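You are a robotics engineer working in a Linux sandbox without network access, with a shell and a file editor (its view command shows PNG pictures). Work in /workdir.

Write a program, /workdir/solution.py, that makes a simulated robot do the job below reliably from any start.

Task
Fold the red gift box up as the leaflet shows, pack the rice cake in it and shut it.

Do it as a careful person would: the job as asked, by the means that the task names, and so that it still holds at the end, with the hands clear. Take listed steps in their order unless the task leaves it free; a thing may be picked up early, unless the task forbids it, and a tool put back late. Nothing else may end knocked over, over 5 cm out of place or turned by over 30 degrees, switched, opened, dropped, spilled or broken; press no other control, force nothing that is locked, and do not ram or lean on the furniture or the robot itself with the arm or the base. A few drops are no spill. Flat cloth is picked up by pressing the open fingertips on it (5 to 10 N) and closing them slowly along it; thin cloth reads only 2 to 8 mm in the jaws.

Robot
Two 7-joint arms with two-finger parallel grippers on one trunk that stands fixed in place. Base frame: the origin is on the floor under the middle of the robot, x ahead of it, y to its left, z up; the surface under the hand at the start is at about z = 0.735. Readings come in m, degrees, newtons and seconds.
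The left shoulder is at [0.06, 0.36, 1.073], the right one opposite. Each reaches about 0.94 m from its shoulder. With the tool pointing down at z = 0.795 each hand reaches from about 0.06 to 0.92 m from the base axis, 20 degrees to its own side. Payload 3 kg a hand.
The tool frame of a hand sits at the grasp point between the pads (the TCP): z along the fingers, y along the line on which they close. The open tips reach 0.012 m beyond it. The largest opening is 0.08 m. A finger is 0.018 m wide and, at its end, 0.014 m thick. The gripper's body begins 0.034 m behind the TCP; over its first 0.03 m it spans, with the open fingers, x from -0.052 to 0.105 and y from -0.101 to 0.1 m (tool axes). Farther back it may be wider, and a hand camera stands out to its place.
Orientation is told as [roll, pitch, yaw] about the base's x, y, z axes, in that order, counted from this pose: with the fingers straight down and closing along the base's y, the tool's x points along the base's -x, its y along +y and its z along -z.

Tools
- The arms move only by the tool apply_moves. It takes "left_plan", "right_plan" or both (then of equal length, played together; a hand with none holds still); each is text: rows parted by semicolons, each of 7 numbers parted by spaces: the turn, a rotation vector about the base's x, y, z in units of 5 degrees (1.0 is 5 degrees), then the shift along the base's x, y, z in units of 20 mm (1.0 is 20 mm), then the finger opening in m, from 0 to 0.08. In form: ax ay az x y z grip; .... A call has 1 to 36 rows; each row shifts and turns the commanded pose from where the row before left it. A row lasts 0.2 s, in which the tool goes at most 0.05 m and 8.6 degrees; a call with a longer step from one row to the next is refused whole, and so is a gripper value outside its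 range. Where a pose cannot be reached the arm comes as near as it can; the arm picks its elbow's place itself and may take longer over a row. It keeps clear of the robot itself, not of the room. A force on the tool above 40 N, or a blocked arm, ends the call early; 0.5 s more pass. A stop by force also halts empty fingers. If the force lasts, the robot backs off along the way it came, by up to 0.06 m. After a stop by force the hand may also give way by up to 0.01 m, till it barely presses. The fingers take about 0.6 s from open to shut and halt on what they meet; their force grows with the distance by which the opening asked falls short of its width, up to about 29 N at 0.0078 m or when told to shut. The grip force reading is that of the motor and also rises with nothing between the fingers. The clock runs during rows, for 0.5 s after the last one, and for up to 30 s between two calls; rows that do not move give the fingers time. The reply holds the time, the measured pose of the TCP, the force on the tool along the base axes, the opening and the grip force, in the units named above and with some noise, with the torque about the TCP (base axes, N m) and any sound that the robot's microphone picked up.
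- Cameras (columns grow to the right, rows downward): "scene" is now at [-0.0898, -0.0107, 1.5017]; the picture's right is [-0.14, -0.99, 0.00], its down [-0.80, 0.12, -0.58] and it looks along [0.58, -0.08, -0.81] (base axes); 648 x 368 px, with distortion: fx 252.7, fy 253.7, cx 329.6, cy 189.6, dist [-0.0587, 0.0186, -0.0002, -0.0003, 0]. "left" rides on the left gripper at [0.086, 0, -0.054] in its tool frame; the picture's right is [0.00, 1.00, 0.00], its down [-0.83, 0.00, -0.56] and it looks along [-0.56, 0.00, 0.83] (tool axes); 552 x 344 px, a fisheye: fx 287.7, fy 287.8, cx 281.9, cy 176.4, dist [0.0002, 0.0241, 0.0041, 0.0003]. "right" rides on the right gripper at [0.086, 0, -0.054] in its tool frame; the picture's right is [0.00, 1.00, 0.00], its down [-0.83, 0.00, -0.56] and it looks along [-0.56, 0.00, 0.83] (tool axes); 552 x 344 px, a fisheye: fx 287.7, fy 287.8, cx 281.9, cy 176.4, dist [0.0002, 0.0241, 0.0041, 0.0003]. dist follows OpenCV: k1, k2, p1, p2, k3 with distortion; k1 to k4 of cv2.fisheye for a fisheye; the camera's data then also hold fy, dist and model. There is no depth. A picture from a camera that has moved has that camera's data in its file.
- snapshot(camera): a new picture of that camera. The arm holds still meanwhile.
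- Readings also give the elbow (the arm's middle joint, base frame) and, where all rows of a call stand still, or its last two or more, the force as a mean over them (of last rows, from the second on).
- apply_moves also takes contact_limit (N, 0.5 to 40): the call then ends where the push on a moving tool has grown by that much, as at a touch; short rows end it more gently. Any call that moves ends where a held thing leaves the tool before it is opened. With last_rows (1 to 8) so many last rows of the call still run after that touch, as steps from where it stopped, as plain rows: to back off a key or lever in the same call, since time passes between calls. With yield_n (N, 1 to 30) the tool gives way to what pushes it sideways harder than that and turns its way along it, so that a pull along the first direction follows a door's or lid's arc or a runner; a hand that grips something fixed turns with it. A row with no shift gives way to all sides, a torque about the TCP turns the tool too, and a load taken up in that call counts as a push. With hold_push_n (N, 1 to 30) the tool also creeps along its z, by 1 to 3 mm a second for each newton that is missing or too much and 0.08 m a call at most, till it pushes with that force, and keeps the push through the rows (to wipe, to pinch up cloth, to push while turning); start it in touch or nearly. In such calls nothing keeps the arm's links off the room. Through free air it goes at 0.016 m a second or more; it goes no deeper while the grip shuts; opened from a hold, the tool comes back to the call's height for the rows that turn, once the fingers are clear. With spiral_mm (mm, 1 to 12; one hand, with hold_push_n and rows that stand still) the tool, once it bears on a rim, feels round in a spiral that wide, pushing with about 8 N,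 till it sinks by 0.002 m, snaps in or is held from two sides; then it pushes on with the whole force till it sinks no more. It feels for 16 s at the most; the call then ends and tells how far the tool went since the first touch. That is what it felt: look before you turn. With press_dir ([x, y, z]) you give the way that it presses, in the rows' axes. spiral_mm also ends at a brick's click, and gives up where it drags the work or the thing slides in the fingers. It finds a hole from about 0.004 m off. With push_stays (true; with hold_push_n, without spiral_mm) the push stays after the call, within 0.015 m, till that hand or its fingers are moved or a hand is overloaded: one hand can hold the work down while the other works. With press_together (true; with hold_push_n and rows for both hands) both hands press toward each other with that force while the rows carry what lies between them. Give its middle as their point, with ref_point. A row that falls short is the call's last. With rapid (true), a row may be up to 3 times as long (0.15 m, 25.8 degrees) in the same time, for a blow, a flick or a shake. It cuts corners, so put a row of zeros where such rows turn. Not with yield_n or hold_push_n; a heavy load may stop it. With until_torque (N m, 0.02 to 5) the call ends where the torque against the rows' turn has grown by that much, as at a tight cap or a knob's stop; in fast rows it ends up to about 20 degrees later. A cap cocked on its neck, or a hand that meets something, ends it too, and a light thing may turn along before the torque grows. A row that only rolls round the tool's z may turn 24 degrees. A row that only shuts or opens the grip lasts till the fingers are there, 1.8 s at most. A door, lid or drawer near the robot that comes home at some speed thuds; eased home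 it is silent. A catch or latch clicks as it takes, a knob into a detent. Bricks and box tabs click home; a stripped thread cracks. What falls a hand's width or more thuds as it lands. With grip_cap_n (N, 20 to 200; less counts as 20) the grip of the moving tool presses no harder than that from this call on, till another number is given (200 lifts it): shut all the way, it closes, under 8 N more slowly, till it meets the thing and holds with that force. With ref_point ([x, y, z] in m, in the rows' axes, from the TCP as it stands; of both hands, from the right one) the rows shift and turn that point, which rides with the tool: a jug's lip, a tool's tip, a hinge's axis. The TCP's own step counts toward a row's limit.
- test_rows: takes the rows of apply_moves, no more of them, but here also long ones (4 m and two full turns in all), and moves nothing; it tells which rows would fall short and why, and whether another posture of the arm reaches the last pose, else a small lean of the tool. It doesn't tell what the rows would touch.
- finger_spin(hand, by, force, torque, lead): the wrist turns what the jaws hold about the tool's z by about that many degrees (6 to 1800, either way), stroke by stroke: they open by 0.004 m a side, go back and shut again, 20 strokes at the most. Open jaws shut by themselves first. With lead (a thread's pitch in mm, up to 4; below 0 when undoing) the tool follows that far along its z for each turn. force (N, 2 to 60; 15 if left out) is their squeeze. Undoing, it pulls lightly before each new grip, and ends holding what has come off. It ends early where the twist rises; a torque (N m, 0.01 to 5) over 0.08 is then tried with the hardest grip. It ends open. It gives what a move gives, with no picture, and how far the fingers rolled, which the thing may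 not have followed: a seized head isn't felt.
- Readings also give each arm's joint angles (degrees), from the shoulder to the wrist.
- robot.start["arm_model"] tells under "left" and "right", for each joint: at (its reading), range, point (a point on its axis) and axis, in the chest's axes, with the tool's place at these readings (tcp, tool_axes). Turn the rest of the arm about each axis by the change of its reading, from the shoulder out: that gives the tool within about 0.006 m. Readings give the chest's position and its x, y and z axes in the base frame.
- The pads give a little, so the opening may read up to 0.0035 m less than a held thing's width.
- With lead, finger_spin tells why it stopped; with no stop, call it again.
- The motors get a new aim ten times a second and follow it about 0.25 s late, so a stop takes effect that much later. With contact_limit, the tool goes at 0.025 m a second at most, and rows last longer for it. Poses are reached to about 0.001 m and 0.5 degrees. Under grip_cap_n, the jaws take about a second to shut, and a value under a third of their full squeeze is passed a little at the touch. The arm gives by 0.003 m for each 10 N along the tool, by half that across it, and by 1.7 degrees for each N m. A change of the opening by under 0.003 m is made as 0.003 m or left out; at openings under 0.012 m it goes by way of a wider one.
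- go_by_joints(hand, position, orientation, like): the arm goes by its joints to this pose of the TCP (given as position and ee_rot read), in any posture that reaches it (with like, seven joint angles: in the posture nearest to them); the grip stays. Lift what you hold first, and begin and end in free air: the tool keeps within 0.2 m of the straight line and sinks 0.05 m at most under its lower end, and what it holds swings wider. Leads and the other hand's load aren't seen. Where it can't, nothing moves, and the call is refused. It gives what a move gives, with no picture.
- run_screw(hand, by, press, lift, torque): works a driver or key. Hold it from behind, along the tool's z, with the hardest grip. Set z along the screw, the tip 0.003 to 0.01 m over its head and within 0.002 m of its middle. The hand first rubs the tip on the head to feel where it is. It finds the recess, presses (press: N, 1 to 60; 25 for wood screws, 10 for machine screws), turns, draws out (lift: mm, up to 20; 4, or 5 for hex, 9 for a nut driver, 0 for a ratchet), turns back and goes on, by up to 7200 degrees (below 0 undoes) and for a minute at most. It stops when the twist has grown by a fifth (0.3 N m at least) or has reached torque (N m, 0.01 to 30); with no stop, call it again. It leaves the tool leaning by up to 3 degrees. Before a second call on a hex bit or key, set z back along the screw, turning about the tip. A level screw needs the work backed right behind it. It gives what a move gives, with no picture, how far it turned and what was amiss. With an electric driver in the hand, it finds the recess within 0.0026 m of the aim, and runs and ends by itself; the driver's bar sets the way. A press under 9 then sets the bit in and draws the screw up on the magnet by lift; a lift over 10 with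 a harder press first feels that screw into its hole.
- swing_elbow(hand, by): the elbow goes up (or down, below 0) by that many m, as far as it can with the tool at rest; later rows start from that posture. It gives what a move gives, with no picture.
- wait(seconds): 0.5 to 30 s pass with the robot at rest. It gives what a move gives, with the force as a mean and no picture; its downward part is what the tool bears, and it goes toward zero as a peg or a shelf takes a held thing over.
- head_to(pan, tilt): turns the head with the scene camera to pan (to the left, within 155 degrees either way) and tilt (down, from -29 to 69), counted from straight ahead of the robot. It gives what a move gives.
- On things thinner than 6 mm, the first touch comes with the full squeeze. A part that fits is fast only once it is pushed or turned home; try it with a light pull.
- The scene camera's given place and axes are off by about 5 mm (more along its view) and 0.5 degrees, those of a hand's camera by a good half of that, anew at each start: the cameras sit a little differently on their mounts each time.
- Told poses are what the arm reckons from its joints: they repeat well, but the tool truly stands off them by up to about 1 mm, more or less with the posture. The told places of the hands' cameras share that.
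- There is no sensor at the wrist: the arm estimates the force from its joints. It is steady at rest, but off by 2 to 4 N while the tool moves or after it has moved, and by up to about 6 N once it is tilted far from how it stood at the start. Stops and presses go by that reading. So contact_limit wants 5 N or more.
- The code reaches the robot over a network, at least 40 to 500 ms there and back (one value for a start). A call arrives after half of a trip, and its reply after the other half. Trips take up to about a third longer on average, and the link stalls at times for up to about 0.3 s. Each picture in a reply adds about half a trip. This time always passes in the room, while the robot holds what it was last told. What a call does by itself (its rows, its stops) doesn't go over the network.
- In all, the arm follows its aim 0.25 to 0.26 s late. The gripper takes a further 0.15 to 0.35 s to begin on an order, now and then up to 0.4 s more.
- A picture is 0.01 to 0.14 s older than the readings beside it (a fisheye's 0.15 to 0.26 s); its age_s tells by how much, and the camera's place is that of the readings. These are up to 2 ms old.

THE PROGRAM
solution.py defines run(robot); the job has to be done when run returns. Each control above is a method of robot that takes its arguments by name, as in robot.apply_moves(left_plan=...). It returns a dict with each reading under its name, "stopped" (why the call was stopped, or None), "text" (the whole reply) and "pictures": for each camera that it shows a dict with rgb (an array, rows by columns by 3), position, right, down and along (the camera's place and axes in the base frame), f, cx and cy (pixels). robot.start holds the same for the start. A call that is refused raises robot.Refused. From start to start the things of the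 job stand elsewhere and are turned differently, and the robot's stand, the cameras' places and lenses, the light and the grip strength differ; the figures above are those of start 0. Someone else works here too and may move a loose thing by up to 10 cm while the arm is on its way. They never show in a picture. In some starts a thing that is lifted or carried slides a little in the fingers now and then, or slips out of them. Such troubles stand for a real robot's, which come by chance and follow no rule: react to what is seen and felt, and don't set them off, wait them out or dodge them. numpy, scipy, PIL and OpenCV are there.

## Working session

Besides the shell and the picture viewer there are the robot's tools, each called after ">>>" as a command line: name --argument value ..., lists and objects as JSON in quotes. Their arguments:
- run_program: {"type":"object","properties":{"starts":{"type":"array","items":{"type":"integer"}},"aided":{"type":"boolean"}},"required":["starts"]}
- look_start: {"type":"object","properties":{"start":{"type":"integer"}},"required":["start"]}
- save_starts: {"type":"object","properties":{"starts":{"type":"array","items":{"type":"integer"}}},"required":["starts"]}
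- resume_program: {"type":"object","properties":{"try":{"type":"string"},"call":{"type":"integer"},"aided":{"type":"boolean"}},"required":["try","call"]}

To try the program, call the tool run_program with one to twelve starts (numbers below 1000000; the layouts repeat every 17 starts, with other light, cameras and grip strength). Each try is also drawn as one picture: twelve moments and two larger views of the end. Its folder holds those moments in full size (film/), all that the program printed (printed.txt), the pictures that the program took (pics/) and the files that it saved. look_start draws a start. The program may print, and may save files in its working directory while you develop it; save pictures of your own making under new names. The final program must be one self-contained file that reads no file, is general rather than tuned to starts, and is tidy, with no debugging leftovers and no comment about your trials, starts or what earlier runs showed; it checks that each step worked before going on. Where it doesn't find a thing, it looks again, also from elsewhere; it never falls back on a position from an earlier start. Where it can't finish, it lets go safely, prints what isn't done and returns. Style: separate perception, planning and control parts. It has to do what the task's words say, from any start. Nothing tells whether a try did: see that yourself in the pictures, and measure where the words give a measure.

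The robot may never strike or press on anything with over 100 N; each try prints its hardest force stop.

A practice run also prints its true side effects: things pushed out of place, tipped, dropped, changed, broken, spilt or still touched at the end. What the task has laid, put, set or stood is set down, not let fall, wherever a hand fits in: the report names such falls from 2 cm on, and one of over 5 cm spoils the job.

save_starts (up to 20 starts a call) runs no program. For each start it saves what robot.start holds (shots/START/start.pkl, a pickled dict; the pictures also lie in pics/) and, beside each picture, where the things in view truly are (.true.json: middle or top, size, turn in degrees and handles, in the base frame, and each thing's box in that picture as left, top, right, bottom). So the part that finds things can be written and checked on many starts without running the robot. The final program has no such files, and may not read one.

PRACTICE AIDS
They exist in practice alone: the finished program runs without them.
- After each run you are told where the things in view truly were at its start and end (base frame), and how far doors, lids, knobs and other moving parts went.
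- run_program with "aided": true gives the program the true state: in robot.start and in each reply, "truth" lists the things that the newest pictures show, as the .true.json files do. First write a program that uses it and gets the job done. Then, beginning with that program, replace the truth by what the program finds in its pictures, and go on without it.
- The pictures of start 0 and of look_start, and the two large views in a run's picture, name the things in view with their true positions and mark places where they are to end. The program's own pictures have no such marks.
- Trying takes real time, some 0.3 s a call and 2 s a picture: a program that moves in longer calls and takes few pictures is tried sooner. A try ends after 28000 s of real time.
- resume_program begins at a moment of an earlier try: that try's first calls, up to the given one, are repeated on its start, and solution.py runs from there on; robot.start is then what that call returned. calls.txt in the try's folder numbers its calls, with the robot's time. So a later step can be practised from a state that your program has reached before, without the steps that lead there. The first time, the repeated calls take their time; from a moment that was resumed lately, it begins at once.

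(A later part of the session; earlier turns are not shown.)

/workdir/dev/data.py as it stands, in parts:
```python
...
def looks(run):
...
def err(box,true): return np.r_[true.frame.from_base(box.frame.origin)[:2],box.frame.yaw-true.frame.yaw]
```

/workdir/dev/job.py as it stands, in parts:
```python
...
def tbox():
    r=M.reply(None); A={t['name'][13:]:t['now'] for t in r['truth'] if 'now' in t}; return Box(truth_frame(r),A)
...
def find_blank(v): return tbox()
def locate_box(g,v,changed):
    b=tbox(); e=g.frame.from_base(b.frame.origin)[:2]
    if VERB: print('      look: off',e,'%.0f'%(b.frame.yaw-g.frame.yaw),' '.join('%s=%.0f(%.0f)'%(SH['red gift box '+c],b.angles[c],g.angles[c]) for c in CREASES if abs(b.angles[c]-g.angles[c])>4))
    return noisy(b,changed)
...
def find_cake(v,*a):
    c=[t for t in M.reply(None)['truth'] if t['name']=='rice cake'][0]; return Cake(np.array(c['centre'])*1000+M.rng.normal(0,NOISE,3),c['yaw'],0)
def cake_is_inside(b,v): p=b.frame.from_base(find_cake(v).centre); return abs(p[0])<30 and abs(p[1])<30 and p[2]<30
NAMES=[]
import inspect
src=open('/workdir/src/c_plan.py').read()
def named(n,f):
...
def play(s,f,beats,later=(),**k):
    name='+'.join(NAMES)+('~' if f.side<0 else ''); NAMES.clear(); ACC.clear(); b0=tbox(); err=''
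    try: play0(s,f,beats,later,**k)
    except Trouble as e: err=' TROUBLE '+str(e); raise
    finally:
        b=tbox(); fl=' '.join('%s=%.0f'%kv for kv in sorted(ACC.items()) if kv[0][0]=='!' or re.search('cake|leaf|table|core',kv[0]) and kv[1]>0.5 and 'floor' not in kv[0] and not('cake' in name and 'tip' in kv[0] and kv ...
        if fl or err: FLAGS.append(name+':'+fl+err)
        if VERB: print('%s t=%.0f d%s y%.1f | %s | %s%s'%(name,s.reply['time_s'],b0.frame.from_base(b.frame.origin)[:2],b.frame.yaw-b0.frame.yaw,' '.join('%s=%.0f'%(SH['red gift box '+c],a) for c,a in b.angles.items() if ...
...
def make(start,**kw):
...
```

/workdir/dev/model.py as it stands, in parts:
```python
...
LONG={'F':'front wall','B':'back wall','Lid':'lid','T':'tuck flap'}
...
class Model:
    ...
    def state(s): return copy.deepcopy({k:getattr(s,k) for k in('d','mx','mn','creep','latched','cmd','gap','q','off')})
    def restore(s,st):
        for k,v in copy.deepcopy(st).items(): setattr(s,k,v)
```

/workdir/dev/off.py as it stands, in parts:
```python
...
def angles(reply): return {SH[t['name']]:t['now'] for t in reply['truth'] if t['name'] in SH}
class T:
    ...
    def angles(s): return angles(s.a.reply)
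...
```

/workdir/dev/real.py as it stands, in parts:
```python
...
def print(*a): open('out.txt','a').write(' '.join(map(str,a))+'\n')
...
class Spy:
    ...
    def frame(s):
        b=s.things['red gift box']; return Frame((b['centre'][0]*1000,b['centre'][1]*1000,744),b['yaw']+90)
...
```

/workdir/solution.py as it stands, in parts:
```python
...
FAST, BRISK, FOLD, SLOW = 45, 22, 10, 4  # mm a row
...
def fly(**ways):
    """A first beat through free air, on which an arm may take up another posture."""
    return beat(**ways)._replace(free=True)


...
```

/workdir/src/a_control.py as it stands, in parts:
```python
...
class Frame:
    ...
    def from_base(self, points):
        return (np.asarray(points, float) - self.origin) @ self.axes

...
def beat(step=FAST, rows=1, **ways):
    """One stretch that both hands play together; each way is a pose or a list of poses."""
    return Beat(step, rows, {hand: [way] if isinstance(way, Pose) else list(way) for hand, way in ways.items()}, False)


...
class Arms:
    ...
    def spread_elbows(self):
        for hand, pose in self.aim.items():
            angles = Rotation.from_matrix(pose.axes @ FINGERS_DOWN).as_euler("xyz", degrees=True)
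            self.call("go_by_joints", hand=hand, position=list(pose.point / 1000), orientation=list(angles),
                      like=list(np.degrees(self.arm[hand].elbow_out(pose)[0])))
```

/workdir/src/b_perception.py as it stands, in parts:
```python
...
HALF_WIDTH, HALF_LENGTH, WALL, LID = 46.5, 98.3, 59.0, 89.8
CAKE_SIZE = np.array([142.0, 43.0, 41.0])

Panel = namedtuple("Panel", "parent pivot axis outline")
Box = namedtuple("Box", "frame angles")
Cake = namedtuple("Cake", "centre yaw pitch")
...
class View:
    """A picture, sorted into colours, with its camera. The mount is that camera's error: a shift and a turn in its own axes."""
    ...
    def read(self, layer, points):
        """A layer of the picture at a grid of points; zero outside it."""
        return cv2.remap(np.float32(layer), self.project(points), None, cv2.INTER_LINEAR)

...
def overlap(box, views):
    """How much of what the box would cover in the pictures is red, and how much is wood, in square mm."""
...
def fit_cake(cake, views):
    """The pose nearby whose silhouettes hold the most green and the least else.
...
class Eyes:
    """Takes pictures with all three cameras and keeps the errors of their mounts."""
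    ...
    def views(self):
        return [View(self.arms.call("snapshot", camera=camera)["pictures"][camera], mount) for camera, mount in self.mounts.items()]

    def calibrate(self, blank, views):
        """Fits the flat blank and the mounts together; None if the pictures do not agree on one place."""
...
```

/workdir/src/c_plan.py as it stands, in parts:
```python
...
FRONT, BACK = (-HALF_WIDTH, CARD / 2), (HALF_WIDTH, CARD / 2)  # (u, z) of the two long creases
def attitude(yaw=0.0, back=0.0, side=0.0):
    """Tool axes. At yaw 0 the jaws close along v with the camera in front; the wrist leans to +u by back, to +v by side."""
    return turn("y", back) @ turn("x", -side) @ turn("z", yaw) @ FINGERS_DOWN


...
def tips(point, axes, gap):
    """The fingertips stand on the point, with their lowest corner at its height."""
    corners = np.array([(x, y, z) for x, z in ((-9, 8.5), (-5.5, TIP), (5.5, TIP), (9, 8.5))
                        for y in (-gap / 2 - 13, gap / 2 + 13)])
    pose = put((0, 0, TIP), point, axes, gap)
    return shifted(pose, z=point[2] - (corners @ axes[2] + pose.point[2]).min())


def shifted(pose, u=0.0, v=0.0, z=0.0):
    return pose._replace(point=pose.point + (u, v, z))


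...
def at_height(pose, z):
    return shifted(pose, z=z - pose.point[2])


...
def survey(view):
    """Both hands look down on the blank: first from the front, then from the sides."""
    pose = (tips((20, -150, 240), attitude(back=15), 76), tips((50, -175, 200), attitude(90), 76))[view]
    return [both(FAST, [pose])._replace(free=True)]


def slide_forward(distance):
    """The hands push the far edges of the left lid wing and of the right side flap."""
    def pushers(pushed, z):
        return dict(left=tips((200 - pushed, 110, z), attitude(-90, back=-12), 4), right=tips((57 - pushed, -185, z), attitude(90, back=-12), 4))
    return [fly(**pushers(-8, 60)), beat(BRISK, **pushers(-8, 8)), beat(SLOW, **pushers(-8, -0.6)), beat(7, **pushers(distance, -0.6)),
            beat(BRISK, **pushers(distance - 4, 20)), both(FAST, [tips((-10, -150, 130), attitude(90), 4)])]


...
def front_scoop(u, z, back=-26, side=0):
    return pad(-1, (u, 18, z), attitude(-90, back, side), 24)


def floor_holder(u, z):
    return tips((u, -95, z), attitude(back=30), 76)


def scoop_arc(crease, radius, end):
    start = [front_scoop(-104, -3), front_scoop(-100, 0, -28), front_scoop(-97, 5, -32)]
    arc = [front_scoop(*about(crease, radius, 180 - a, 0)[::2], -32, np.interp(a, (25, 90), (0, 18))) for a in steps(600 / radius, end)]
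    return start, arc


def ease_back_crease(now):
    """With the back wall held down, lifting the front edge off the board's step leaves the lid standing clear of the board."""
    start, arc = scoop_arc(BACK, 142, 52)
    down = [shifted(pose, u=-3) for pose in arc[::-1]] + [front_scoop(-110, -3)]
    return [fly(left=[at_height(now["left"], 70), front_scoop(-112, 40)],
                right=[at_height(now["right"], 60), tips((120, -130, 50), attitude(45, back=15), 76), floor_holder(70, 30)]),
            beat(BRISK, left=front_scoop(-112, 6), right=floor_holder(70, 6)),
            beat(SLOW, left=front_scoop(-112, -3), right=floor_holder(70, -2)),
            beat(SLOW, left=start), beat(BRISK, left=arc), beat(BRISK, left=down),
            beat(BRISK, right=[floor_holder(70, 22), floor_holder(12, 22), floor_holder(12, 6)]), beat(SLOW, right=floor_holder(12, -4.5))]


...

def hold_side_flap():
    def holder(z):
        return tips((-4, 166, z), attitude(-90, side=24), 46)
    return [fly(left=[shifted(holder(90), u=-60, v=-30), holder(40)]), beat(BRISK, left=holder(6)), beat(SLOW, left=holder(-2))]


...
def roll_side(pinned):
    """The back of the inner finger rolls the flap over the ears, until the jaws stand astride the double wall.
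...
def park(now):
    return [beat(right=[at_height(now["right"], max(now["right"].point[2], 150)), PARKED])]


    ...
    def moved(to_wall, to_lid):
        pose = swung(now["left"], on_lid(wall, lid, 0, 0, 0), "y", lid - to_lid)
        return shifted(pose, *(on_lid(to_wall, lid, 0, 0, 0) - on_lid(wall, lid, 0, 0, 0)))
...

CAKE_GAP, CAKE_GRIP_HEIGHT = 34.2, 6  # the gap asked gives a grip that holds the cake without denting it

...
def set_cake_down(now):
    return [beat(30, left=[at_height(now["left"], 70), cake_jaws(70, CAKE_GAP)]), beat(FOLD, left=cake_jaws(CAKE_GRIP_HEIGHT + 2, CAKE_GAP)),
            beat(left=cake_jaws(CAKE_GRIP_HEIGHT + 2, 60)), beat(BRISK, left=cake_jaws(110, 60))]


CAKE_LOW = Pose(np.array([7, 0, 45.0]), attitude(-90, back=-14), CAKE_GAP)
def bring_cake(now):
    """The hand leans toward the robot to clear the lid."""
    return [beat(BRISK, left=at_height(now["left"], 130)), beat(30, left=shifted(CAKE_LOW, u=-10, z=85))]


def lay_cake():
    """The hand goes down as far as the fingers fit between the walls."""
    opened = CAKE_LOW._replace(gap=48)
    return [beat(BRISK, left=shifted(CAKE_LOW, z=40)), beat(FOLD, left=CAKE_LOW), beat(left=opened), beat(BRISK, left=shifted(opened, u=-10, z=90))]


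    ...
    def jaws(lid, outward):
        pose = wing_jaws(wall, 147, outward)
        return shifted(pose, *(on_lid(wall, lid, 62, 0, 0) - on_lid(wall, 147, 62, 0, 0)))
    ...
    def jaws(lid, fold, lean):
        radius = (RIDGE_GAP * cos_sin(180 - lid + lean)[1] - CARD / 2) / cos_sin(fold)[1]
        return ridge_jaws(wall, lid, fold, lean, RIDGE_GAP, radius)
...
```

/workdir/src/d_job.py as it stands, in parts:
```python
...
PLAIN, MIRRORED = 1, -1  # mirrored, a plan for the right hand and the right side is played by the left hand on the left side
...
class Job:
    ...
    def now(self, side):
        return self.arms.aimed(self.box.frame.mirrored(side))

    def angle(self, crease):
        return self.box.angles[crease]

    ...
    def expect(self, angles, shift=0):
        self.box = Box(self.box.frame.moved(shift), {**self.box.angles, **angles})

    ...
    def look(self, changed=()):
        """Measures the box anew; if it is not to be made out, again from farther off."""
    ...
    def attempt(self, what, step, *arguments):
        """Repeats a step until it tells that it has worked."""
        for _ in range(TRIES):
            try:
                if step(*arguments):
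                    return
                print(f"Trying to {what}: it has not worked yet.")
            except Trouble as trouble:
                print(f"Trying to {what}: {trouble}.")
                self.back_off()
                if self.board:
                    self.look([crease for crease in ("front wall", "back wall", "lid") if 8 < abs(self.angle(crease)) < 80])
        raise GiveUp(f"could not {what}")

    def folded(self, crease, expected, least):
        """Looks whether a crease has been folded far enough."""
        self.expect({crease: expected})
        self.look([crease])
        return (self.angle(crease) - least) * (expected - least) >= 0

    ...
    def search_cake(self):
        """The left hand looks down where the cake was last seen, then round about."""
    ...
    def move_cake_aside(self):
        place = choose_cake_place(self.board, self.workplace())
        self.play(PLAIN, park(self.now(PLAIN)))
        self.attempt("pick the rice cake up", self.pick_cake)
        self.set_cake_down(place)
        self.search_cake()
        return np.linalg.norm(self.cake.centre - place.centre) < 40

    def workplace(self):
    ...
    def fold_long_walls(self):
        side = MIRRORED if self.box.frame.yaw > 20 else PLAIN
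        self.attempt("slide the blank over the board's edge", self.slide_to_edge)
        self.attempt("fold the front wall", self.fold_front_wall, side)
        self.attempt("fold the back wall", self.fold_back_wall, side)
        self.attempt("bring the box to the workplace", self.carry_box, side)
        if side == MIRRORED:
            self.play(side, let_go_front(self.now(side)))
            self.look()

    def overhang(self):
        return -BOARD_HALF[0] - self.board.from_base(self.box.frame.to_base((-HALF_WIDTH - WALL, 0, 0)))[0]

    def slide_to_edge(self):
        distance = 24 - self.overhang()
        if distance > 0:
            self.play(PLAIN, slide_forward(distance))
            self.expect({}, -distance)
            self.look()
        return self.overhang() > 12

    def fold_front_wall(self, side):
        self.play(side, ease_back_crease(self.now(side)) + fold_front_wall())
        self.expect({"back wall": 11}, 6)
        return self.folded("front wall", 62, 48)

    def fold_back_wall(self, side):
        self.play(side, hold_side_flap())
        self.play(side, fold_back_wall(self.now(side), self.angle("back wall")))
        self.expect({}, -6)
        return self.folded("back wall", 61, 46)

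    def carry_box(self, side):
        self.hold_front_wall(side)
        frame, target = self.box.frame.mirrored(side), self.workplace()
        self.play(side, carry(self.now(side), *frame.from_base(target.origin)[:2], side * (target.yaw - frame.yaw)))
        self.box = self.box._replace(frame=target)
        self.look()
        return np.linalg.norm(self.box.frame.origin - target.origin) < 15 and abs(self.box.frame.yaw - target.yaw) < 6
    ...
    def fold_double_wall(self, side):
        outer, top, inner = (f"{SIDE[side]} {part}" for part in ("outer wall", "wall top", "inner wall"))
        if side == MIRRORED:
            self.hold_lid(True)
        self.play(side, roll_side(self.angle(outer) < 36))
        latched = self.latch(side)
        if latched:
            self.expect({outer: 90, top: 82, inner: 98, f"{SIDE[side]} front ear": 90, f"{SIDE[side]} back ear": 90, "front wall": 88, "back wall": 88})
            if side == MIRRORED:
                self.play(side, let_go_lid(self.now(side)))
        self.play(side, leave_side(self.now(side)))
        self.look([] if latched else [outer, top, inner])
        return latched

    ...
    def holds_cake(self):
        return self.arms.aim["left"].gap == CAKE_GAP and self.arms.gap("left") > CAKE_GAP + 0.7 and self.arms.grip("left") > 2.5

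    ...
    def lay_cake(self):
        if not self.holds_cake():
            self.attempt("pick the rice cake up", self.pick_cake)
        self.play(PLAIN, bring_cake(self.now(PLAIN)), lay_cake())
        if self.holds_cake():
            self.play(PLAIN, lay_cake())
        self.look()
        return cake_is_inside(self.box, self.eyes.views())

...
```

```bash
cd /workdir && cp -r src dev/src_bak1 && python3 - <<'E'
import re
def sub(f,a,b,n=1):
    s=open(f).read(); assert s.count(a)>=1,(f,a); assert n!=1 or s.count(a)==1,(f,a); open(f,'w').write(s.replace(a,b))
P,J,B='src/c_plan.py','src/d_job.py','src/b_perception.py'
s=open(P).read()
i,j=s.index('def ease_back_crease'),s.index('def hold_side_flap')
s=s[:i]+'''def scoop_ready(now, holder_u, holder_z):
    """The right fingertips press the blank down while the left pad goes down before its front edge."""
    return [fly(left=[at_height(now["left"], max(now["left"].point[2], 56)), front_scoop(-112, 40)], right=floor_holder(holder_u, 30)),
            beat(BRISK, left=front_scoop(-112, 6), right=floor_holder(holder_u, 6)),
            beat(SLOW, left=front_scoop(-112, -3), right=floor_holder(holder_u, holder_z))]


def reach_over_blank(now):
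    return [fly(left=[at_height(now["left"], 70), front_scoop(-112, 40)],
                right=[at_height(now["right"], 60), tips((120, -130, 50), attitude(45, back=15), 76), floor_holder(70, 30)])]


def ease_back_crease(now):
    """With the back wall held down, lifting the front edge off the board's step leaves the lid standing clear of the board."""
    start, arc = scoop_arc(BACK, 142, 52)
    down = [shifted(pose, u=-3) for pose in arc[::-1]] + [front_scoop(-110, -3)]
    return [*scoop_ready(now, 70, -2), beat(SLOW, left=start), beat(BRISK, left=arc), beat(BRISK, left=down),
            beat(BRISK, left=[front_scoop(-114, 0), front_scoop(-114, 40)], right=[floor_holder(70, 30), floor_holder(12, 30)])]


def fold_front_wall(now):
    start, arc = scoop_arc(FRONT, 50, 132)
    return [*scoop_ready(now, 12, -4.5), beat(SLOW, left=start), beat(FOLD, left=arc), beat(rows=2),
            beat(BRISK, left=arc[::-1][:7] + [front_scoop(-90, 66, -32, 10)])]


'''+s[j:]
open(P,'w').write(s)
sub(P,'''    """The hand leans toward the robot to clear the lid."""
    return [beat(BRISK, left=at_height(now["left"], 130)), beat(30, left=shifted(CAKE_LOW, u=-10, z=85))]''',
'''    """The cake is turned beside the box, clear of the folded wing, and the hand leans toward the robot to clear the lid."""
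    over = shifted(CAKE_LOW, u=-10, z=85)
    return [beat(BRISK, left=at_height(now["left"], 130)), beat(30, left=[shifted(over, v=np.clip(now["left"].point[1], 220, 300)), over])]''')
sub(P,'''def lay_cake():
    """The hand goes down as far as the fingers fit between the walls."""
    opened = CAKE_LOW._replace(gap=48)
    return [beat(BRISK, left=shifted(CAKE_LOW, z=40)), beat(FOLD, left=CAKE_LOW), beat(left=opened), beat(BRISK, left=shifted(opened, u=-10, z=90))]''',
'''def lay_cake(v):
    """The hand goes down at v as far as the fingers fit between the walls."""
    low = shifted(CAKE_LOW, v=v)
    opened = low._replace(gap=48)
    return [beat(BRISK, left=[shifted(low, u=-10, z=85), shifted(low, z=40)]), beat(FOLD, left=low), beat(left=opened),
            beat(BRISK, left=shifted(opened, u=-10, z=90))]''')
sub(J,'''        self.play(PLAIN, bring_cake(self.now(PLAIN)), lay_cake())
        if self.holds_cake():
            self.play(PLAIN, lay_cake())
''','''        self.play(PLAIN, bring_cake(self.now(PLAIN)), lay_cake(0))
        if self.holds_cake():
            cake = find_held_cake(self.eyes.views(), self.arms.aim["left"])
            self.play(PLAIN, lay_cake(np.clip(-self.box.frame.from_base(cake.centre)[1], -30, 30)))
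''')
sub(B,'''def cake_is_inside(''','''def find_held_cake(views, jaws):
    """The cake may have slid along the jaws."""
    return fit_cake(Cake(jaws.point + CAKE_GRIP_HEIGHT * jaws.axes[:, 2], np.degrees(np.arctan2(*jaws.axes[1::-1, 0])), 0), views)[0]


def cake_is_inside(''')
sub(B,'''CAKE_SIZE = np.array([142.0, 43.0, 41.0])
''','''CAKE_SIZE = np.array([142.0, 43.0, 41.0])
CAKE_GRIP_HEIGHT = 6  # the jaws take the cake this far above its middle
''')
sub(P,'CAKE_GAP, CAKE_GRIP_HEIGHT = 34.2, 6  # the gap asked gives','CAKE_GAP = 34.2  # asking for this gap gives')
sub(J,'roll_side(self.angle(outer) < 36)','roll_side(side == PLAIN or self.angle(outer) < 34)')
sub(J,'''        self.play(PLAIN, park(self.now(PLAIN)))
        self.attempt("pick the rice cake up", self.pick_cake)
        self.set_cake_down(place)
        self.search_cake()
''','''        self.attempt("pick the rice cake up", self.pick_cake)
        self.set_cake_down(place)
        self.search_cake()
        self.play(PLAIN, survey(1))
''')
sub(J,'''        self.attempt("slide the blank over the board's edge", self.slide_to_edge)
        self.attempt("fold the front wall"''','''        self.attempt("ease the back crease", self.ease_back_crease, side)
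        self.attempt("fold the front wall"''')
sub(J,'''    def slide_to_edge(self):
        distance = 24 - self.overhang()
        if distance > 0:
            self.play(PLAIN, slide_forward(distance))
            self.expect({}, -distance)
            self.look()
        return self.overhang() > 12

    def fold_front_wall(self, side):
        self.play(side, ease_back_crease(self.now(side)) + fold_front_wall())
        self.expect({"back wall": 11}, 6)
        return self.folded("front wall", 62, 48)
''','''    def slide_to_edge(self):
        distance = 26 - self.overhang()
        self.play(PLAIN, slide_forward(distance))
        self.expect({}, -distance)
        self.look()
        return self.overhang() > 12

    def offer_front_edge(self, side):
        """A pad only gets under the front edge where that overhangs the board."""
        if self.overhang() < 12 and self.angle("front wall") < 12:
            self.attempt("slide the blank over the board's edge", self.slide_to_edge)
            self.play(side, reach_over_blank(self.now(side)))

    def ease_back_crease(self, side):
        self.offer_front_edge(side)
        self.play(side, ease_back_crease(self.now(side)))
        self.expect({}, 3)
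        return self.folded("back wall", 11, 6)

    def fold_front_wall(self, side):
        self.offer_front_edge(side)
        self.play(side, fold_front_wall(self.now(side)))
        self.expect({}, 3)
        return self.folded("front wall", 62, 48)
''')
sub(J,'''self.look([crease for crease in ("front wall", "back wall", "lid") if 8 < abs(self.angle(crease)) < 80])''','''self.look([crease for crease in ("front wall", "back wall", "lid") if self.angle(crease) < 80])''')
E
cat >> dev/job.py <<'E'
E
sed -i 's/^def cake_is_inside(b,v)/def find_held_cake(v,j): return find_cake(v)\ndef cake_is_inside(b,v)/' dev/job.py
cat > dev/sw1.py <<'E'
"""scoop tolerance"""
import sys; ARG=sys.argv[1:]; sys.argv=sys.argv[:1]; __name__='x'
exec(open('/workdir/dev/job.py').read())
exec(os.environ.get('PATCH',''))
for mu in map(float,ARG[1].split(',')):
    make(int(ARG[0]),muf=mu); j=Job(M); j.arms.spread_elbows(); j.survey(); j.offer_front_edge(1)
    st0=(M.state(),dict(j.arms.aim),j.arms.reply,j.box)
    def load(st): M.restore(st[0]); j.arms.aim=dict(st[1]); j.arms.reply=st[2]; j.box=st[3]
    j.play(1,ease_back_crease(j.now(1))); j.look(); st1=(M.state(),dict(j.arms.aim),j.arms.reply,j.box)
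    for st,plan,c in ((st0,ease_back_crease,'back wall'),(st1,fold_front_wall,'front wall')):
      for dz in (-1,1):
        out=[]
        for du in (-4,-3,-2,-1,0,1,2,3,4):
            load(st); f0=j.box.frame; j.box=j.box._replace(frame=f0.moved(du,0,dz)); e=''
            try: j.play(1,plan(j.now(1)))
            except Trouble: e='!'
            b=tbox(); out.append('%d:%.0f/%.0f%s'%(du,b.angles[c],f0.from_base(b.frame.origin)[0],e))
        print('mu',mu,c,'dz',dz,' '.join(out),flush=True)
E
export OMP_NUM_THREADS=1 OPENBLAS_NUM_THREADS=1; time (python3 dev/sw1.py 2 0.7,1.0 > /tmp/a.txt & python3 dev/sw1.py 2 1.4 > /tmp/b.txt; wait); cat /tmp/a.txt /tmp/b.txt
```

```text
mu 0.7 back wall dz -1 -4:19/5 -3:19/5 -2:19/5 -1:20/5 0:20/5 1:20/6 2:20/6 3:20/6 4:20/7
mu 0.7 back wall dz 1 -4:18/5 -3:19/6 -2:19/5 -1:19/6 0:19/6 1:19/7 2:19/7 3:19/7 4:19/8
mu 0.7 front wall dz -1 -4:66/0 -3:67/0 -2:67/1 -1:67/1 0:67/2 1:67/2 2:68/3 3:68/4 4:68/4
mu 0.7 front wall dz 1 -4:65/1 -3:65/1 -2:66/2 -1:66/2 0:66/3 1:66/4 2:66/4 3:66/5 4:66/6
mu 1.0 back wall dz -1 -4:19/5 -3:19/5 -2:19/5 -1:19/5 0:20/5 1:20/6 2:20/6 3:20/6 4:20/7
mu 1.0 back wall dz 1 -4:18/5 -3:19/5 -2:19/5 -1:20/6 0:20/6 1:20/6 2:19/6 3:20/7 4:20/7
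mu 1.0 front wall dz -1 -4:66/0 -3:67/0 -2:67/1 -1:67/1 0:67/2 1:68/2 2:68/3 3:68/3 4:68/4
mu 1.0 front wall dz 1 -4:65/1 -3:65/1 -2:66/1 -1:66/2 0:66/2 1:66/3 2:66/4 3:67/4 4:67/5
mu 1.4 back wall dz -1 -4:19/4 -3:19/5 -2:19/5 -1:19/5 0:19/5 1:20/5 2:20/6 3:20/6 4:20/6
mu 1.4 back wall dz 1 -4:18/5 -3:19/5 -2:19/5 -1:19/5 0:20/5 1:20/6 2:20/6 3:20/6 4:20/7
mu 1.4 front wall dz -1 -4:66/0 -3:67/0 -2:67/1 -1:67/1 0:67/2 1:68/2 2:68/3 3:68/3 4:68/4
mu 1.4 front wall dz 1 -4:65/1 -3:65/1 -2:66/1 -1:66/2 0:66/2 1:66/3 2:67/3 3:67/4 4:67/4
real	1m37.226s
user	2m27.164s
sys	0m0.317s
```

```bash
cd /workdir && export OMP_NUM_THREADS=1 OPENBLAS_NUM_THREADS=1; time (NOISE=1 python3 dev/job.py 0 1 2 3 4 5 6 7 8 > /tmp/a.txt 2>&1 & NOISE=1 python3 dev/job.py 9 10 11 12 13 14 15 16 > /tmp/b.txt 2>&1; wait); cut -c1-330 /tmp/a.txt /tmp/b.txt
```

```text
The box is folded, packed and shut.
== 0 t=333 [ 465. -164.] F=86 B=87 Lid=89 T=88 []
The box is folded, packed and shut.
== 1 t=309 [ 459. -158.] F=86 B=87 Lid=88 T=89 ['lay_cake:B/cake=1', 'park~:B/cake=1', 'take_lid~:B/cake=1', 'set_lid~:B/cake=1', 'fold_wing:B/cake=1', 'take_wings+wings_in+crease_lid:B/cake=1']
The box is folded, packed and shut.
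== 2 t=312 [ 444. -164.] F=86 B=87 Lid=88 T=89 []
The box is folded, packed and shut.
== 3 t=315 [ 448. -191.] F=86 B=87 Lid=88 T=89 ['fold_ear:!Lblack/Rbody=10']
The box is folded, packed and shut.
== 4 t=313 [ 450. -243.] F=86 B=87 Lid=89 T=88 ['fold_ear:!Lblack/Rbody=11']
The box is folded, packed and shut.
== 5 t=310 [ 462. -164.] F=86 B=87 Lid=87 T=90 []
The box is folded, packed and shut.
== 6 t=308 [ 453. -196.] F=86 B=87 Lid=88 T=89 []
The box is folded, packed and shut.
== 7 t=332 [549. -37.] F=86 B=87 Lid=88 T=90 ['carry~:!Lcam/Rl7=10', 'let_go_front~:!Lcam/Rl7=6', 'take_front_wall:!q7l=1']
The box is folded, packed and shut.
== 8 t=314 [ 461. -198.] F=86 B=87 Lid=88 T=90 ['fold_ear:!Lblack/Rbody=11']
The box is folded, packed and shut.
== 9 t=308 [ 461. -160.] F=86 B=87 Lid=90 T=88 ['fold_ear:!Lblack/Rbody=10']
The box is folded, packed and shut.
== 10 t=333 [ 464. -165.] F=86 B=87 Lid=90 T=88 []
The box is folded, packed and shut.
== 11 t=310 [ 464. -162.] F=86 B=87 Lid=90 T=88 ['set_lid~:B/cake=1', 'fold_wing:B/cake=1', 'take_wings+wings_in+crease_lid:B/cake=1']
The box is folded, packed and shut.
== 12 t=311 [ 462. -206.] F=86 B=87 Lid=90 T=88 []
The box is folded, packed and shut.
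== 13 t=309 [ 463. -185.] F=87 B=87 Lid=92 T=87 []
The box is folded, packed and shut.
== 14 t=316 [ 439. -156.] F=86 B=87 Lid=89 T=88 []
The box is folded, packed and shut.
== 15 t=306 [ 447. -218.] F=86 B=87 Lid=88 T=89 ['fold_wing:B/cake=1', 'take_wings+wings_in+crease_lid:B/cake=1']
The box is folded, packed and shut.
== 16 t=305 [ 462. -160.] F=86 B=87 Lid=89 T=89 ['fold_ear:!Lblack/Rbody=9', 'lift_cake:Ltip+/core=16 Ltip-/core=15']
real	5m55.092s
user	11m16.546s
sys	0m0.271s
```

```bash
cd /workdir && cat dev/data.py; ls runs/035_start3 runs/035_start3/pics | head -20; python3 -c "
import json
L=[json.loads(l) for l in open('runs/035_start3/log.jsonl')]
print(L[0].keys()); print(L[0]['text'][:1500]); print([ (t['name']) for t in L[0]['truth']]); print(L[0]['truth'][0]); print([t for t in L[0]['truth'] if 'cake' in t['name']])
import pickle; D=pickle.load(open('shots/3/start.pkl','rb')); print(D.keys())"
```

```text
"""looks(run) -> list of (n, {camera: picture}, truth Box)"""
import json,glob
def picture(f):
    p=json.load(open(f[:-4]+'.json')); p['rgb']=cv2.imread(f)[...,::-1]; p['file']=f; return p
def truth_box(th):
    b=th['red gift box']; return Box(Frame((b['centre'][0]*1000,b['centre'][1]*1000,744),b['yaw']+90),{c:th.get('red gift box '+c,{'now':0})['now'] for c in CREASES})
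def looks(run):
    files=sorted(f for f in glob.glob(run+'/pics/*.png') if '/000_' not in f); th={}; out=[]; prev=None; k=0
    for r in map(json.loads,open(run+'/log.jsonl')):
        for t in r.get('truth',[]): th[t['name']]=t
        if r['call']=='snapshot' and k<len(files):
            f=files[k]; k+=1
            if prev!='snapshot': out.append([r['n'],{},None,None])
            out[-1][1][f[:-4].split('_')[-1]]=picture(f); out[-1][2]=truth_box(th); out[-1][3]=dict(th)
        prev=r['call']
    return out
def overlay(view,box,k=1,reach=2.5):
    im=cv2.resize(np.ascontiguousarray(view.picture['rgb'][...,::-1]),None,fx=k,fy=k,interpolation=cv2.INTER_CUBIC); im=cv2.convertScaleAbs(im,alpha=1.3); s=Shape(box); F=s.faces(view.place)
    for p in view.project(F[~s.hidden(view.place,F,RIM.owner)]): cv2.circle(im,tuple(np.int32((p+.5)*k)),0 if k<2 else 1,(255,255,0),-1)
    c,P,A,o,n=view.edges(s,reach)
    for p,e in zip(view.project(P+A*o[:,None]),o/n): cv2.circle(im,tuple(np.int32((p+.5)*k)),1,(0,255,0) if abs(e)<1.5 else (255,0,255),-1)
    return im
def sheet(ims,cols,name='a'):
    H=max(i.shape[0] for i in ims);W=max(i.shape[1] for i in ims); ims=[cv2.copyMakeBorder(i,0,H-i.shape[0],0,W-i.shape[1],0) for i in ims]; ims+=[ims[0]*0]*(-len(ims)%cols)
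    cv2.imwrite('/workdir/dev/%s.png'%name,np.vstack([np.hstack(ims[i:i+cols]) for i in range(0,len(ims),cols)]))
def err(box,true): return np.r_[true.frame.from_base(box.frame.origin)[:2],box.frame.yaw-true.frame.yaw]
runs/035_start3:
calls.txt
film
film.png
log.jsonl
out.txt
pics
printed.txt
solution.py
state.jsonl

runs/035_start3/pics:
000_left.json
000_left.png
000_right.json
000_right.png
000_scene.json
000_scene.png
005_scene.json
005_scene.png
dict_keys(['n', 'call', 'stopped', 'text', 'time_s', 'left_position', 'left_ee_rot', 'left_force', 'left_ft_torque', 'left_finger_gap', 'left_grip_force', 'left_joint angles', 'left_elbow', 'right_position', 'right_ee_rot', 'right_force', 'right_ft_torque', 'right_finger_gap', 'right_grip_force', 'right_joint angles', 'right_elbow', 'chest position', 'chest axes', 'head pan, tilt', 'truth'])
time_s: 2.2
left_position: [0.5628, 0.0432, 0.9808]
left_ee_rot: [0.2, 0.0, -0.2]
left_force: [-0.2, -0.8, -1.2]
left_ft_torque: [-0.18, 0.22, 0.09]
left_finger_gap: 0.08
left_grip_force: 0.0
left_joint angles: [-20.3, 23.4, 56.6, 113.8, -23.9, 55.4, 48.1]
left_elbow: [0.24, 0.3529, 1.345]
right_position: [0.421, -0.3944, 1.0499]
right_ee_rot: [0.0, 0.1, 0.0]
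right_force: [1.0, 1.6, 0.0]
right_ft_torque: [-0.29, 0.16, 0.16]
right_finger_gap: 0.08
right_grip_force: 0.0
right_joint angles: [-5.4, -31.8, -0.1, 153.0, 0.0, 58.9, -5.4]
right_elbow: [-0.0359, -0.351, 1.385]
chest position: [0.0001, 0.0002, 1.073]
chest axes: [[1.0, 0.0, 0.0], [0.0, 1.0, -0.0001], [0.0, 0.0001, 1.0]]
head pan, tilt: [-7.2, 52.9]
['red gift box', 'rice cake', 'red gift box inside', 'red gift box left lid wing', 'red gift box left back ear', 'red gift box left inner wall', 'red gift box left wall top', 'red gift box right wall top', 'red gift box right inner wall', 'red gift box right outer wall', 'red gift box right back ear', 'red gift box left outer wall', 'red gift box right front ear', 'red gift box right lid wing', 'red gift box back wall', 'red gift box front wall']
{'name': 'red gift box', 'centre': [0.409, -0.23, 0.745], 'size': [0.196, 0.093, 0.003], 'yaw': -88.0, 'tilt': 0, 'foot_top_z': [0.744, 0.747]}
[{'name': 'rice cake', 'centre': [0.55, 0.029, 0.765], 'size': [0.142, 0.046, 0.041], 'yaw': -34.0, 'tilt': 0, 'foot_top_z': [0.744, 0.785]}]
dict_keys(['stopped', 'text', 'time_s', 'left_position', 'left_ee_rot', 'left_force', 'left_ft_torque', 'left_finger_gap', 'left_grip_force', 'left_joint angles', 'left_elbow', 'right_position', 'right_ee_rot', 'right_force', 'right_ft_torque', 'right_finger_gap', 'right_grip_force', 'right_joint angles', 'right_elbow', 'chest position', 'chest axes', 'head pan, tilt', 'pictures', 'arm_model'])
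```

```bash
cd /workdir && cat dev/v3.py; for s in 1 3 5 8 10 16; do echo $s $(ls runs/035_start$s/pics/*.png | wc -l); done; cut -c1-110 runs/035_start3/out.txt | tail -42
```

```text
exec(open('/workdir/dev/off.py').read()); exec(open('/workdir/dev/data.py').read()); np.set_printoptions(precision=1)
rng=np.random.default_rng(0); S={v:k for k,v in LONG.items()}; ims=[]
for run in sys.argv[1:]:
    L=looks(run); M={c:np.zeros(6) for c in ('scene','left','right')}; V=[View(p,M[c]) for l in L[:2] for c,p in l[1].items()]
    b=find_blank(V); b,n=fit_box(b,V,mounts=list(M.values()),reaches=(12,8,5,3,2.5,2.5)); print(run,err(b,L[0][2]),n,*[m*[1,1,1,57,57,57] for m in M.values()])
    name={}
    for l in open(run+'/out.txt'): name[int(l.split()[0])]=l.split()[1]
    for n,P,true,th in L[2:]:
        V=[View(p,M[c]) for c,p in P.items()]; loose=[c for c in CREASES if abs(true.angles[c])>8 and 'top' not in c and abs(true.angles[c]-90)>3]
        g=Box(true.frame.moved(*rng.normal(0,3,2),yaw=rng.normal(0,1)),{c:a+rng.normal(0,4)*(c in loose) for c,a in true.angles.items()})
        t0=time.time(); b,k=fit_box(g,V,loose); t1=time.time(); r,w=overlap(b,V)
        print('%3d %-18s %-3s'%(n,name.get(n-1,''),''.join(c[0] for c in P)),err(b,true),k,'%.3f'%(w/(r+w+1)),'%.2fs'%(t1-t0),' '.join('%s%+.0f'%(S[c],b.angles[c]-true.angles[c]) for c in CREASES if abs(b.angles[c]-true.angles[c])>2.5))
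        ims+=[overlay(v,b) for v in V]
        for v,i in zip(V,ims[-len(V):]): cv2.putText(i,'%d'%n,(2,14),0,.5,(0,255,255))
pickle.dump(ims,open('/tmp/ims.pkl','wb'))
1 45
3 67
5 56
8 30
10 64
16 32
97 latch_side.2 t=191 d[ 1. -1.] y0 t0 | F=89 B=88 | l[-1.  0.  0.] g14 r[-3.  2. -2.] g3 
98 latch_side.3 t=192 d[ 1. -1.] y0 t0 | F=89 B=88 | l[-1.  0. -0.] g14 r[-3.  2. -2.] g3 
99 clamp_side.1 t=193 d[1. 0.] y0 t0 | F=89 B=88 | l[ 0. -1. -0.] g9 r[-2.  3. -1.] g3 
103 let_go_lid.1 t=196 d[0. 0.] y0 t0 | F=89 B=89 | l[ 0.  0. -1.] g9 r[-1.  3. -1.] g40 
106 push_lid_back.3 t=204 d[-0.  1.] y0 t0 | F=89 B=87 Lid=-102 T=-2 | l[-1.  1. -2.] g9 r[-0.  0.  0.] g0 HOP
107 push_lid_back.5 t=209 d[0. 0.] y0 t0 | F=89 B=89 Lid=-54 | l[-2.  1. -2.] g9 r[-1.  0. -0.] g40 
108 leave_side.2 t=213 d[0. 0.] y0 t0 | F=89 B=89 | l[-1. -1. -0.] g40 r[-1.  3. -1.] g40 
111 take_cake.5 t=219 d[-298.  -82.] y-58 t0 | F=89 B=89 | l[ 0. -0. -4.] g36 r[ 2.  2. -3.] g40 
113 lay_cake.2 t=224 d[0. 0.] y0 t0 | F=89 B=89 | l[-1. -0. -4.] g36 r[-2.  1. -1.] g40 
114 lay_cake.3 t=225 d[-1.  1.] y0 t0 | F=88 B=88 | l[-1. -1. -2.] g47 r[-1.  1. -2.] g40 
115 lay_cake.4 t=226 d[-0.  1.] y0 t0 | F=89 B=89 | l[-1.  0. -2.] g48 r[-0. -0. -2.] g40 
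116 park.0 t=228 d[-0.  1.] y0 t0 | F=89 B=89 | l[-2.  1. -2.] g40 r[-2.  2.  0.] g40 
120 take_open_lid.2 t=237 d[0. 0.] y0 t0 | F=89 B=89 | l[-2.  1. -2.] g40 r[-3.  3. -2.] g3 
121 set_lid.0 t=239 d[1. 0.] y0 t0 | F=89 B=91 Lid=25 | l[-2.  0. -3.] g40 r[-3.  3. -3.] g3 
122 set_lid.1 t=241 d[1. 0.] y0 t0 | F=89 B=91 Lid=2 | l[-3. -0. -2.] g40 r[-2.  2.  0.] g3 
125 fold_wing.5 t=248 d[1. 0.] y0 t0 | F=89 B=90 lw=75 | l[-3. -1. -1.] g60 r[-3. -0. -1.] g3 
126 fold_tuck.3 t=254 d[-3. -2.] y2 t0 | F=89 B=90 T=130 rw=3 | l[-4. -0.  4.] g76 r[-0.  4. -1.] g3 
127 fold_tuck.4 t=256 d[ 0. -1.] y0 t0 | F=89 B=90 T=66 rw=0 | l[-3. -1. -2.] g76 r[-1. -0.  0.] g3 
132 take_side_wall.2 t=264 d[-0.  1.] y0 t0 | F=89 B=90 lo=90 | l[2. 1. 3.] g10 r[-1. -1. -1.] g3 HOP
133 let_go_lid.1 t=265 d[-1. -0.] y0 t0 | F=89 B=90 | l[1. 1. 1.] g10 r[-2.  2. -1.] g40 
137 fold_wing.3 t=275 d[-0.  1.] y0 t0 | F=89 B=90 rw=143 | l[1. 1. 1.] g10 r[-2. -0.  1.] g60 
138 fold_wing.5 t=277 d[-1. -0.] y0 t0 | F=89 B=90 Lid=-3 rw=73 | l[1. 0. 1.] g10 r[-2.  1. -2.] g60 
141 park.0 t=279 d[0. 0.] y0 t0 | F=89 B=90 | l[ 1. -1.  1.] g10 r[-2.  2. -1.] g40 
142 leave_side.2 t=283 d[0. 0.] y0 t0 | F=89 B=90 | l[-2. -1. -2.] g39 r[ 1.  2. -1.] g40 
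147 take_wings.2 t=291 d[0. 0.] y0 t0 | F=89 B=90 Lid=2 lw=113 rw=104 | l[-3.  1. -2.] g36 r[-0. -1. -2.] g35 
148 wings_in.0 t=294 d[-4.  1.] y-1 t0 | F=89 B=91 Lid=29 | l[-1.  1. -2.] g35 r[ 0.  0. -0.] g35 
150 wings_in.0 t=296 d[-4.  1.] y-1 t0 | F=89 B=91 Lid=55 lw=115 | l[-1.  2.  1.] g35 r[1. 0. 2.] g35 
151 crease_lid.0 t=298 d[-5. -0.] y-1 t0 | F=90 B=91 Lid=82 T=63 lw=89 rw=89 | l[-1.  0.  3.] g35 r[0. 1. 4.] 
152 crease_lid.1 t=299 d[-5. -0.] y-1 t0 | F=90 B=91 Lid=34 lw=87 rw=87 | l[-2.  1. -2.] g35 r[-1.  1. -2.] g3
153 crease_lid.2 t=300 d[-5. -0.] y-1 t0 | F=90 B=91 | l[-1. -1. -2.] g35 r[ 0.  0. -2.] g35 
157 hold_wall_top.2 t=306 d[3. 1.] y2 t0 | F=90 B=90 Lid=41 | l[-2.  0. -3.] g35 r[-0.  4. 16.] g40 
162 take_ridge.1 t=313 d[3. 1.] y2 t0 | F=90 B=90 | l[-2.  1. -1.] g56 r[-1.  4. 16.] g40 HOP
163 take_ridge.2 t=317 d[3. 1.] y2 t0 | F=90 B=90 Lid=57 T=115 | l[-5. -0. -1.] g56 r[ 0.  4. 15.] g40 
166 lower_lid.0 t=318 d[3. 1.] y1 t0 | F=90 B=90 | l[-3. -1. -0.] g45 r[ 0.  4. 15.] g40 
167 lower_lid.1 t=319 d[3. 1.] y1 t0 | F=90 B=91 Lid=66 T=124 | l[ 1. -1.  0.] g32 r[-0.  4. 16.] g40 
168 lower_lid.2 t=320 d[3. 1.] y2 t0 | F=90 B=91 Lid=71 T=122 | l[-0.  3.  3.] g32 r[-0.  4. 15.] g40 
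171 tuck_in.0 t=324 d[3. 1.] y2 t0 | F=89 B=91 Lid=85 T=94 lw=89 rw=89 | l[-1. -0.  4.] g31 r[0. 2. 2.] g40 
172 press_lid.0 t=325 d[5. 1.] y1 t0 | F=89 B=91 Lid=88 T=91 | l[-7. -0.  1.] g31 r[0. 1. 1.] g40 
173 press_lid.2 t=327 d[6. 1.] y0 t0 | F=89 B=91 Lid=92 T=88 | l[-6.  0.  4.] g30 r[0. 1. 1.] g40 
174 press_lid.4 t=329 d[6. 1.] y0 t0 | F=89 B=91 | l[-1. -0. -3.] g31 r[-0.  1.  1.] g40 
178 park.0 t=331 d[6. 1.] y0 t0 | F=89 B=91 | l[-2. -0. -3.] g31 r[-0.  2. -1.] g40 
179 park.0 t=334 d[6. 1.] y0 t0 | F=89 B=91 | l[-3.  0. -2.] g40 r[0. 1. 0.] g40 
```

```bash
cd /workdir && cat > dev/v6.py <<'E'
"""locate_box on saved looks: guess = truth of this look + noise, changed creases off by 25"""
exec(open('/workdir/dev/off.py').read()); exec(open('/workdir/dev/data.py').read()); np.set_printoptions(precision=0)
rng=np.random.default_rng(0); S={v:k for k,v in LONG.items()}
class A: pass
for run in sys.argv[1:]:
    L=looks(run); E=Eyes(None); M=E.mounts; V=[View(p,M[c]) for l in L[:2] for c,p in l[1].items()]
    t0=time.time(); b=E.calibrate(find_blank(V),V); print(run,b and err(b,L[0][2]),'%.1fs'%(time.time()-t0),[''.join(c[0] for c in l[1]) for l in L[:2]])
    name={}; prev=L[0][2]
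    for l in open(run+'/out.txt'): name[int(l.split()[0])]=l.split()[1]
    for n,P,true,th in L[2:]:
        V=[View(p,M[c]) for c,p in P.items()]; ch=[c for c in CREASES if abs(true.angles[c]-prev.angles[c])>20 and 'top' not in c and 'inner' not in c][:2]; prev=true
        g=Box(true.frame.moved(*rng.normal(0,5,2),yaw=rng.normal(0,1.5)),{c:a+rng.choice([-25,25])*(c in ch)+rng.normal(0,3)*(8<abs(a)<80) for c,a in true.angles.items()})
        t0=time.time(); b=locate_box(g,V,ch); t1=time.time()
        if not b: print(n,name.get(n-1,''),'NONE'); continue
        r,w=overlap(b,V)
        print('%3d %-16s %-3s'%(n,name.get(n-1,''),''.join(c[0] for c in P)),err(b,true),'%.2f'%(w/(r+w+1)),'%.1fs'%(t1-t0),[S[c] for c in ch],' '.join('%s%+.0f'%(S[c],b.angles[c]-true.angles[c]) for c in CREASES if abs(b.angles[c]-true.angles[c])>4),'IN'*cake_is_inside(b,V))
E
export OMP_NUM_THREADS=1 OPENBLAS_NUM_THREADS=1; python3 dev/v6.py runs/035_start3 > /tmp/a.txt 2>&1 & python3 dev/v6.py runs/035_start10 > /tmp/b.txt 2>&1; wait; cat /tmp/a.txt /tmp/b.txt
```

```text
runs/035_start3 [ 1. -0. -0.] 0.3s ['slr', 'slr']
Traceback (most recent call last):
  File "/workdir/dev/v6.py", line 16, in <module>
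    print('%3d %-16s %-3s'%(n,name.get(n-1,''),''.join(c[0] for c in P)),err(b,true),'%.2f'%(w/(r+w+1)),'%.1fs'%(t1-t0),[S[c] for c in ch],' '.join('%s%+.0f'%(S[c],b.angles[c]-true.angles[c]) for c in CREASES if abs(b.angles[c]-true.angles[c])>4),'IN'*cake_is_inside(b,V))
                                                                                                                                                                                                                                                       ~~~~^~~~~~~~~~~~~~~~~~~~
TypeError: can't multiply sequence by non-int of type 'numpy.bool'
runs/035_start10 [-0. -0.  1.] 0.4s ['slr', 'slr']
Traceback (most recent call last):
  File "/workdir/dev/v6.py", line 16, in <module>
    print('%3d %-16s %-3s'%(n,name.get(n-1,''),''.join(c[0] for c in P)),err(b,true),'%.2f'%(w/(r+w+1)),'%.1fs'%(t1-t0),[S[c] for c in ch],' '.join('%s%+.0f'%(S[c],b.angles[c]-true.angles[c]) for c in CREASES if abs(b.angles[c]-true.angles[c])>4),'IN'*cake_is_inside(b,V))
                                                                                                                                                                                                                                                       ~~~~^~~~~~~~~~~~~~~~~~~~
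TypeError: can't multiply sequence by non-int of type 'numpy.bool'
```

```bash
cd /workdir && sed -i "s/'IN'\*cake_is_inside(b,V)/'IN'*int(cake_is_inside(b,V))/" dev/v6.py; export OMP_NUM_THREADS=1 OPENBLAS_NUM_THREADS=1; python3 dev/v6.py runs/035_start3 > /tmp/a.txt 2>&1 & python3 dev/v6.py runs/035_start10 > /tmp/b.txt 2>&1; wait; cat /tmp/a.txt /tmp/b.txt
```

```text
runs/035_start3 [ 1. -0. -0.] 0.4s ['slr', 'slr']
 14 slide_forward.4  lr  [ 3.  1. -0.] 0.08 0.1s []  
 19 fold_front_wall.3 lr  [-1.  0.  0.] 0.04 0.2s ['F']  
27 fold_back_wall.5 NONE
 30 carry.0          lr  [ 1. -1. -0.] 0.03 0.2s []  
 36 raise_side.6     r   [ 0.  1. -0.] 0.05 0.2s ['rfe', 'rbe'] rbe-18 
 39 let_go_front.1   lr  [ 1.  1. -0.] 0.03 0.1s []  
 47 set_gap.0        lr  [  2. -37.   0.] 0.04 0.2s ['lfe', 'lbe'] lfe-62 lbe-69 ro+14 
 54 swing_lid.0      slr [  4. -21.  -1.] 0.06 0.3s ['B', 'lo'] F+13 B-4 lo-11 
 59 bar_side.7       lr  [ 1. -3.  0.] 0.07 0.2s ['F', 'lfe'] lfe-30 rfe-9 ro-9 
62 let_go_lid.1 NONE
 64 roll_side.4      lr  [ 2. -3.  0.] 0.12 0.3s ['rfe', 'ro'] rfe-19 ro+25 
 79 leave_side.2     r   [-2.  2.  2.] 0.05 0.1s []  
82 lift_bar.1 NONE
 85 roll_side.4      lr  [  3. -23.  -1.] 0.15 0.2s ['lo'] lo-24 li-5 
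100 clamp_side.1     slr [ 2. -1. -1.] 0.12 0.1s []  
109 leave_side.2     rl  [ 1.  1. -0.] 0.04 0.2s ['Lid']  
112 take_cake.5      l   [4. 1. 0.] 0.02 0.1s []  
117 park.0           rl  [ 1.  1. -1.] 0.09 0.1s []  IN
123 set_lid.1        rl  [2. 0. 0.] 0.14 0.2s ['Lid']  IN
128 fold_tuck.4      rl  [ 0. -1.  0.] 0.06 0.2s ['T', 'lw']  
134 let_go_lid.1     rl  [ 4. -0. -1.] 0.12 0.1s []  
139 fold_wing.5      rl  [ 4.  7. -2.] 0.11 0.2s ['rw'] T-6 
143 leave_side.2     lr  [ 1.  1. -1.] 0.14 0.1s []  
149 wings_in.0 NONE
154 crease_lid.2     slr [ 1. -1. -0.] 0.17 0.2s ['lw'] lw+25 IN
158 hold_wall_top.2  lr  [-0.  1. -1.] 0.11 0.1s []  
164 take_ridge.2     lr  [ 0.  4. -1.] 0.06 0.1s ['T'] T+19 
169 lower_lid.2 NONE
175 press_lid.4      slr [-0. -0. -0.] 0.21 0.3s ['Lid', 'T'] Lid+39 T-24 
180 park.0           slr [ 0. -1.  0.] 0.18 0.2s []  
runs/035_start10 [-0. -0.  1.] 0.4s ['slr', 'slr']
 14 slide_forward.4  lr  [ 2. -2.  1.] 0.04 0.1s []  
19 fold_front_wall.3 NONE
25 fold_back_wall.5 NONE
 28 carry.0          lr  [ 1. -2.  0.] 0.02 0.1s []  
 36 raise_side.6     r   [0. 1. 0.] 0.05 0.2s ['rfe', 'rbe'] rbe-18 
 40 let_go_front.1   lr  [2. 2. 0.] 0.03 0.1s [] rfe-14 ro+6 
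 49 set_gap.0        lr  [ -2. -32.  -0.] 0.04 0.2s ['lfe', 'lbe'] lfe-55 lbe-58 
 56 swing_lid.0      slr [ 13. -29.  -3.] 0.09 0.2s ['B', 'lo'] F-7 Lid+10 lo-29 ro+10 
 61 bar_side.7       lr  [-1.  0. -0.] 0.06 0.1s ['F', 'lfe'] F-17 lfe-24 rfe+9 
 64 let_go_lid.1     r   [1. 1. 0.] 0.12 0.1s []  
68 roll_side.4 NONE
 79 leave_side.2     r   [1. 2. 0.] 0.04 0.0s []  
82 lift_bar.1 NONE
 85 roll_side.4      lr  [  1. -20.   1.] 0.16 0.1s ['lo'] lo-20 
103 clamp_side.1     slr [3. 0. 0.] 0.11 0.1s []  
110 leave_side.2     rl  [-0. -0.  1.] 0.03 0.2s ['Lid']  
113 take_cake.5      l   [-0. -0.  0.] 0.07 0.1s []  
118 park.0           rl  [ 1. -0.  0.] 0.05 0.1s []  IN
126 set_lid.1        rl  [-1. -1.  0.] 0.08 0.2s ['Lid']  IN
136 fold_tuck.4      rl  [-2.  4.  1.] 0.05 0.2s ['T'] T-15 
143 let_go_lid.1     rl  [ 0. -1.  1.] 0.09 0.1s []  
148 fold_wing.5      rl  [-0. -1. -0.] 0.09 0.2s ['rw'] rw-24 
152 leave_side.2     lr  [ 0.  2. -0.] 0.11 0.1s []  IN
158 wings_in.0       l   [-30.  -3.  -2.] 0.03 0.4s ['Lid', 'rw'] Lid-18 T+27 rw-25 
164 crease_lid.2     slr [2. 1. 0.] 0.13 0.3s ['rw']  IN
170 hold_wall_top.2  lr  [ 0.  1. -1.] 0.09 0.1s ['T'] T+19 
174 take_ridge.2     lr  [-1.  1.  0.] 0.07 0.1s []  IN
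179 lower_lid.2 NONE
181 tuck_in.0        slr [-1.  1.  0.] 0.11 0.2s ['T'] Lid+8 T-18 
```

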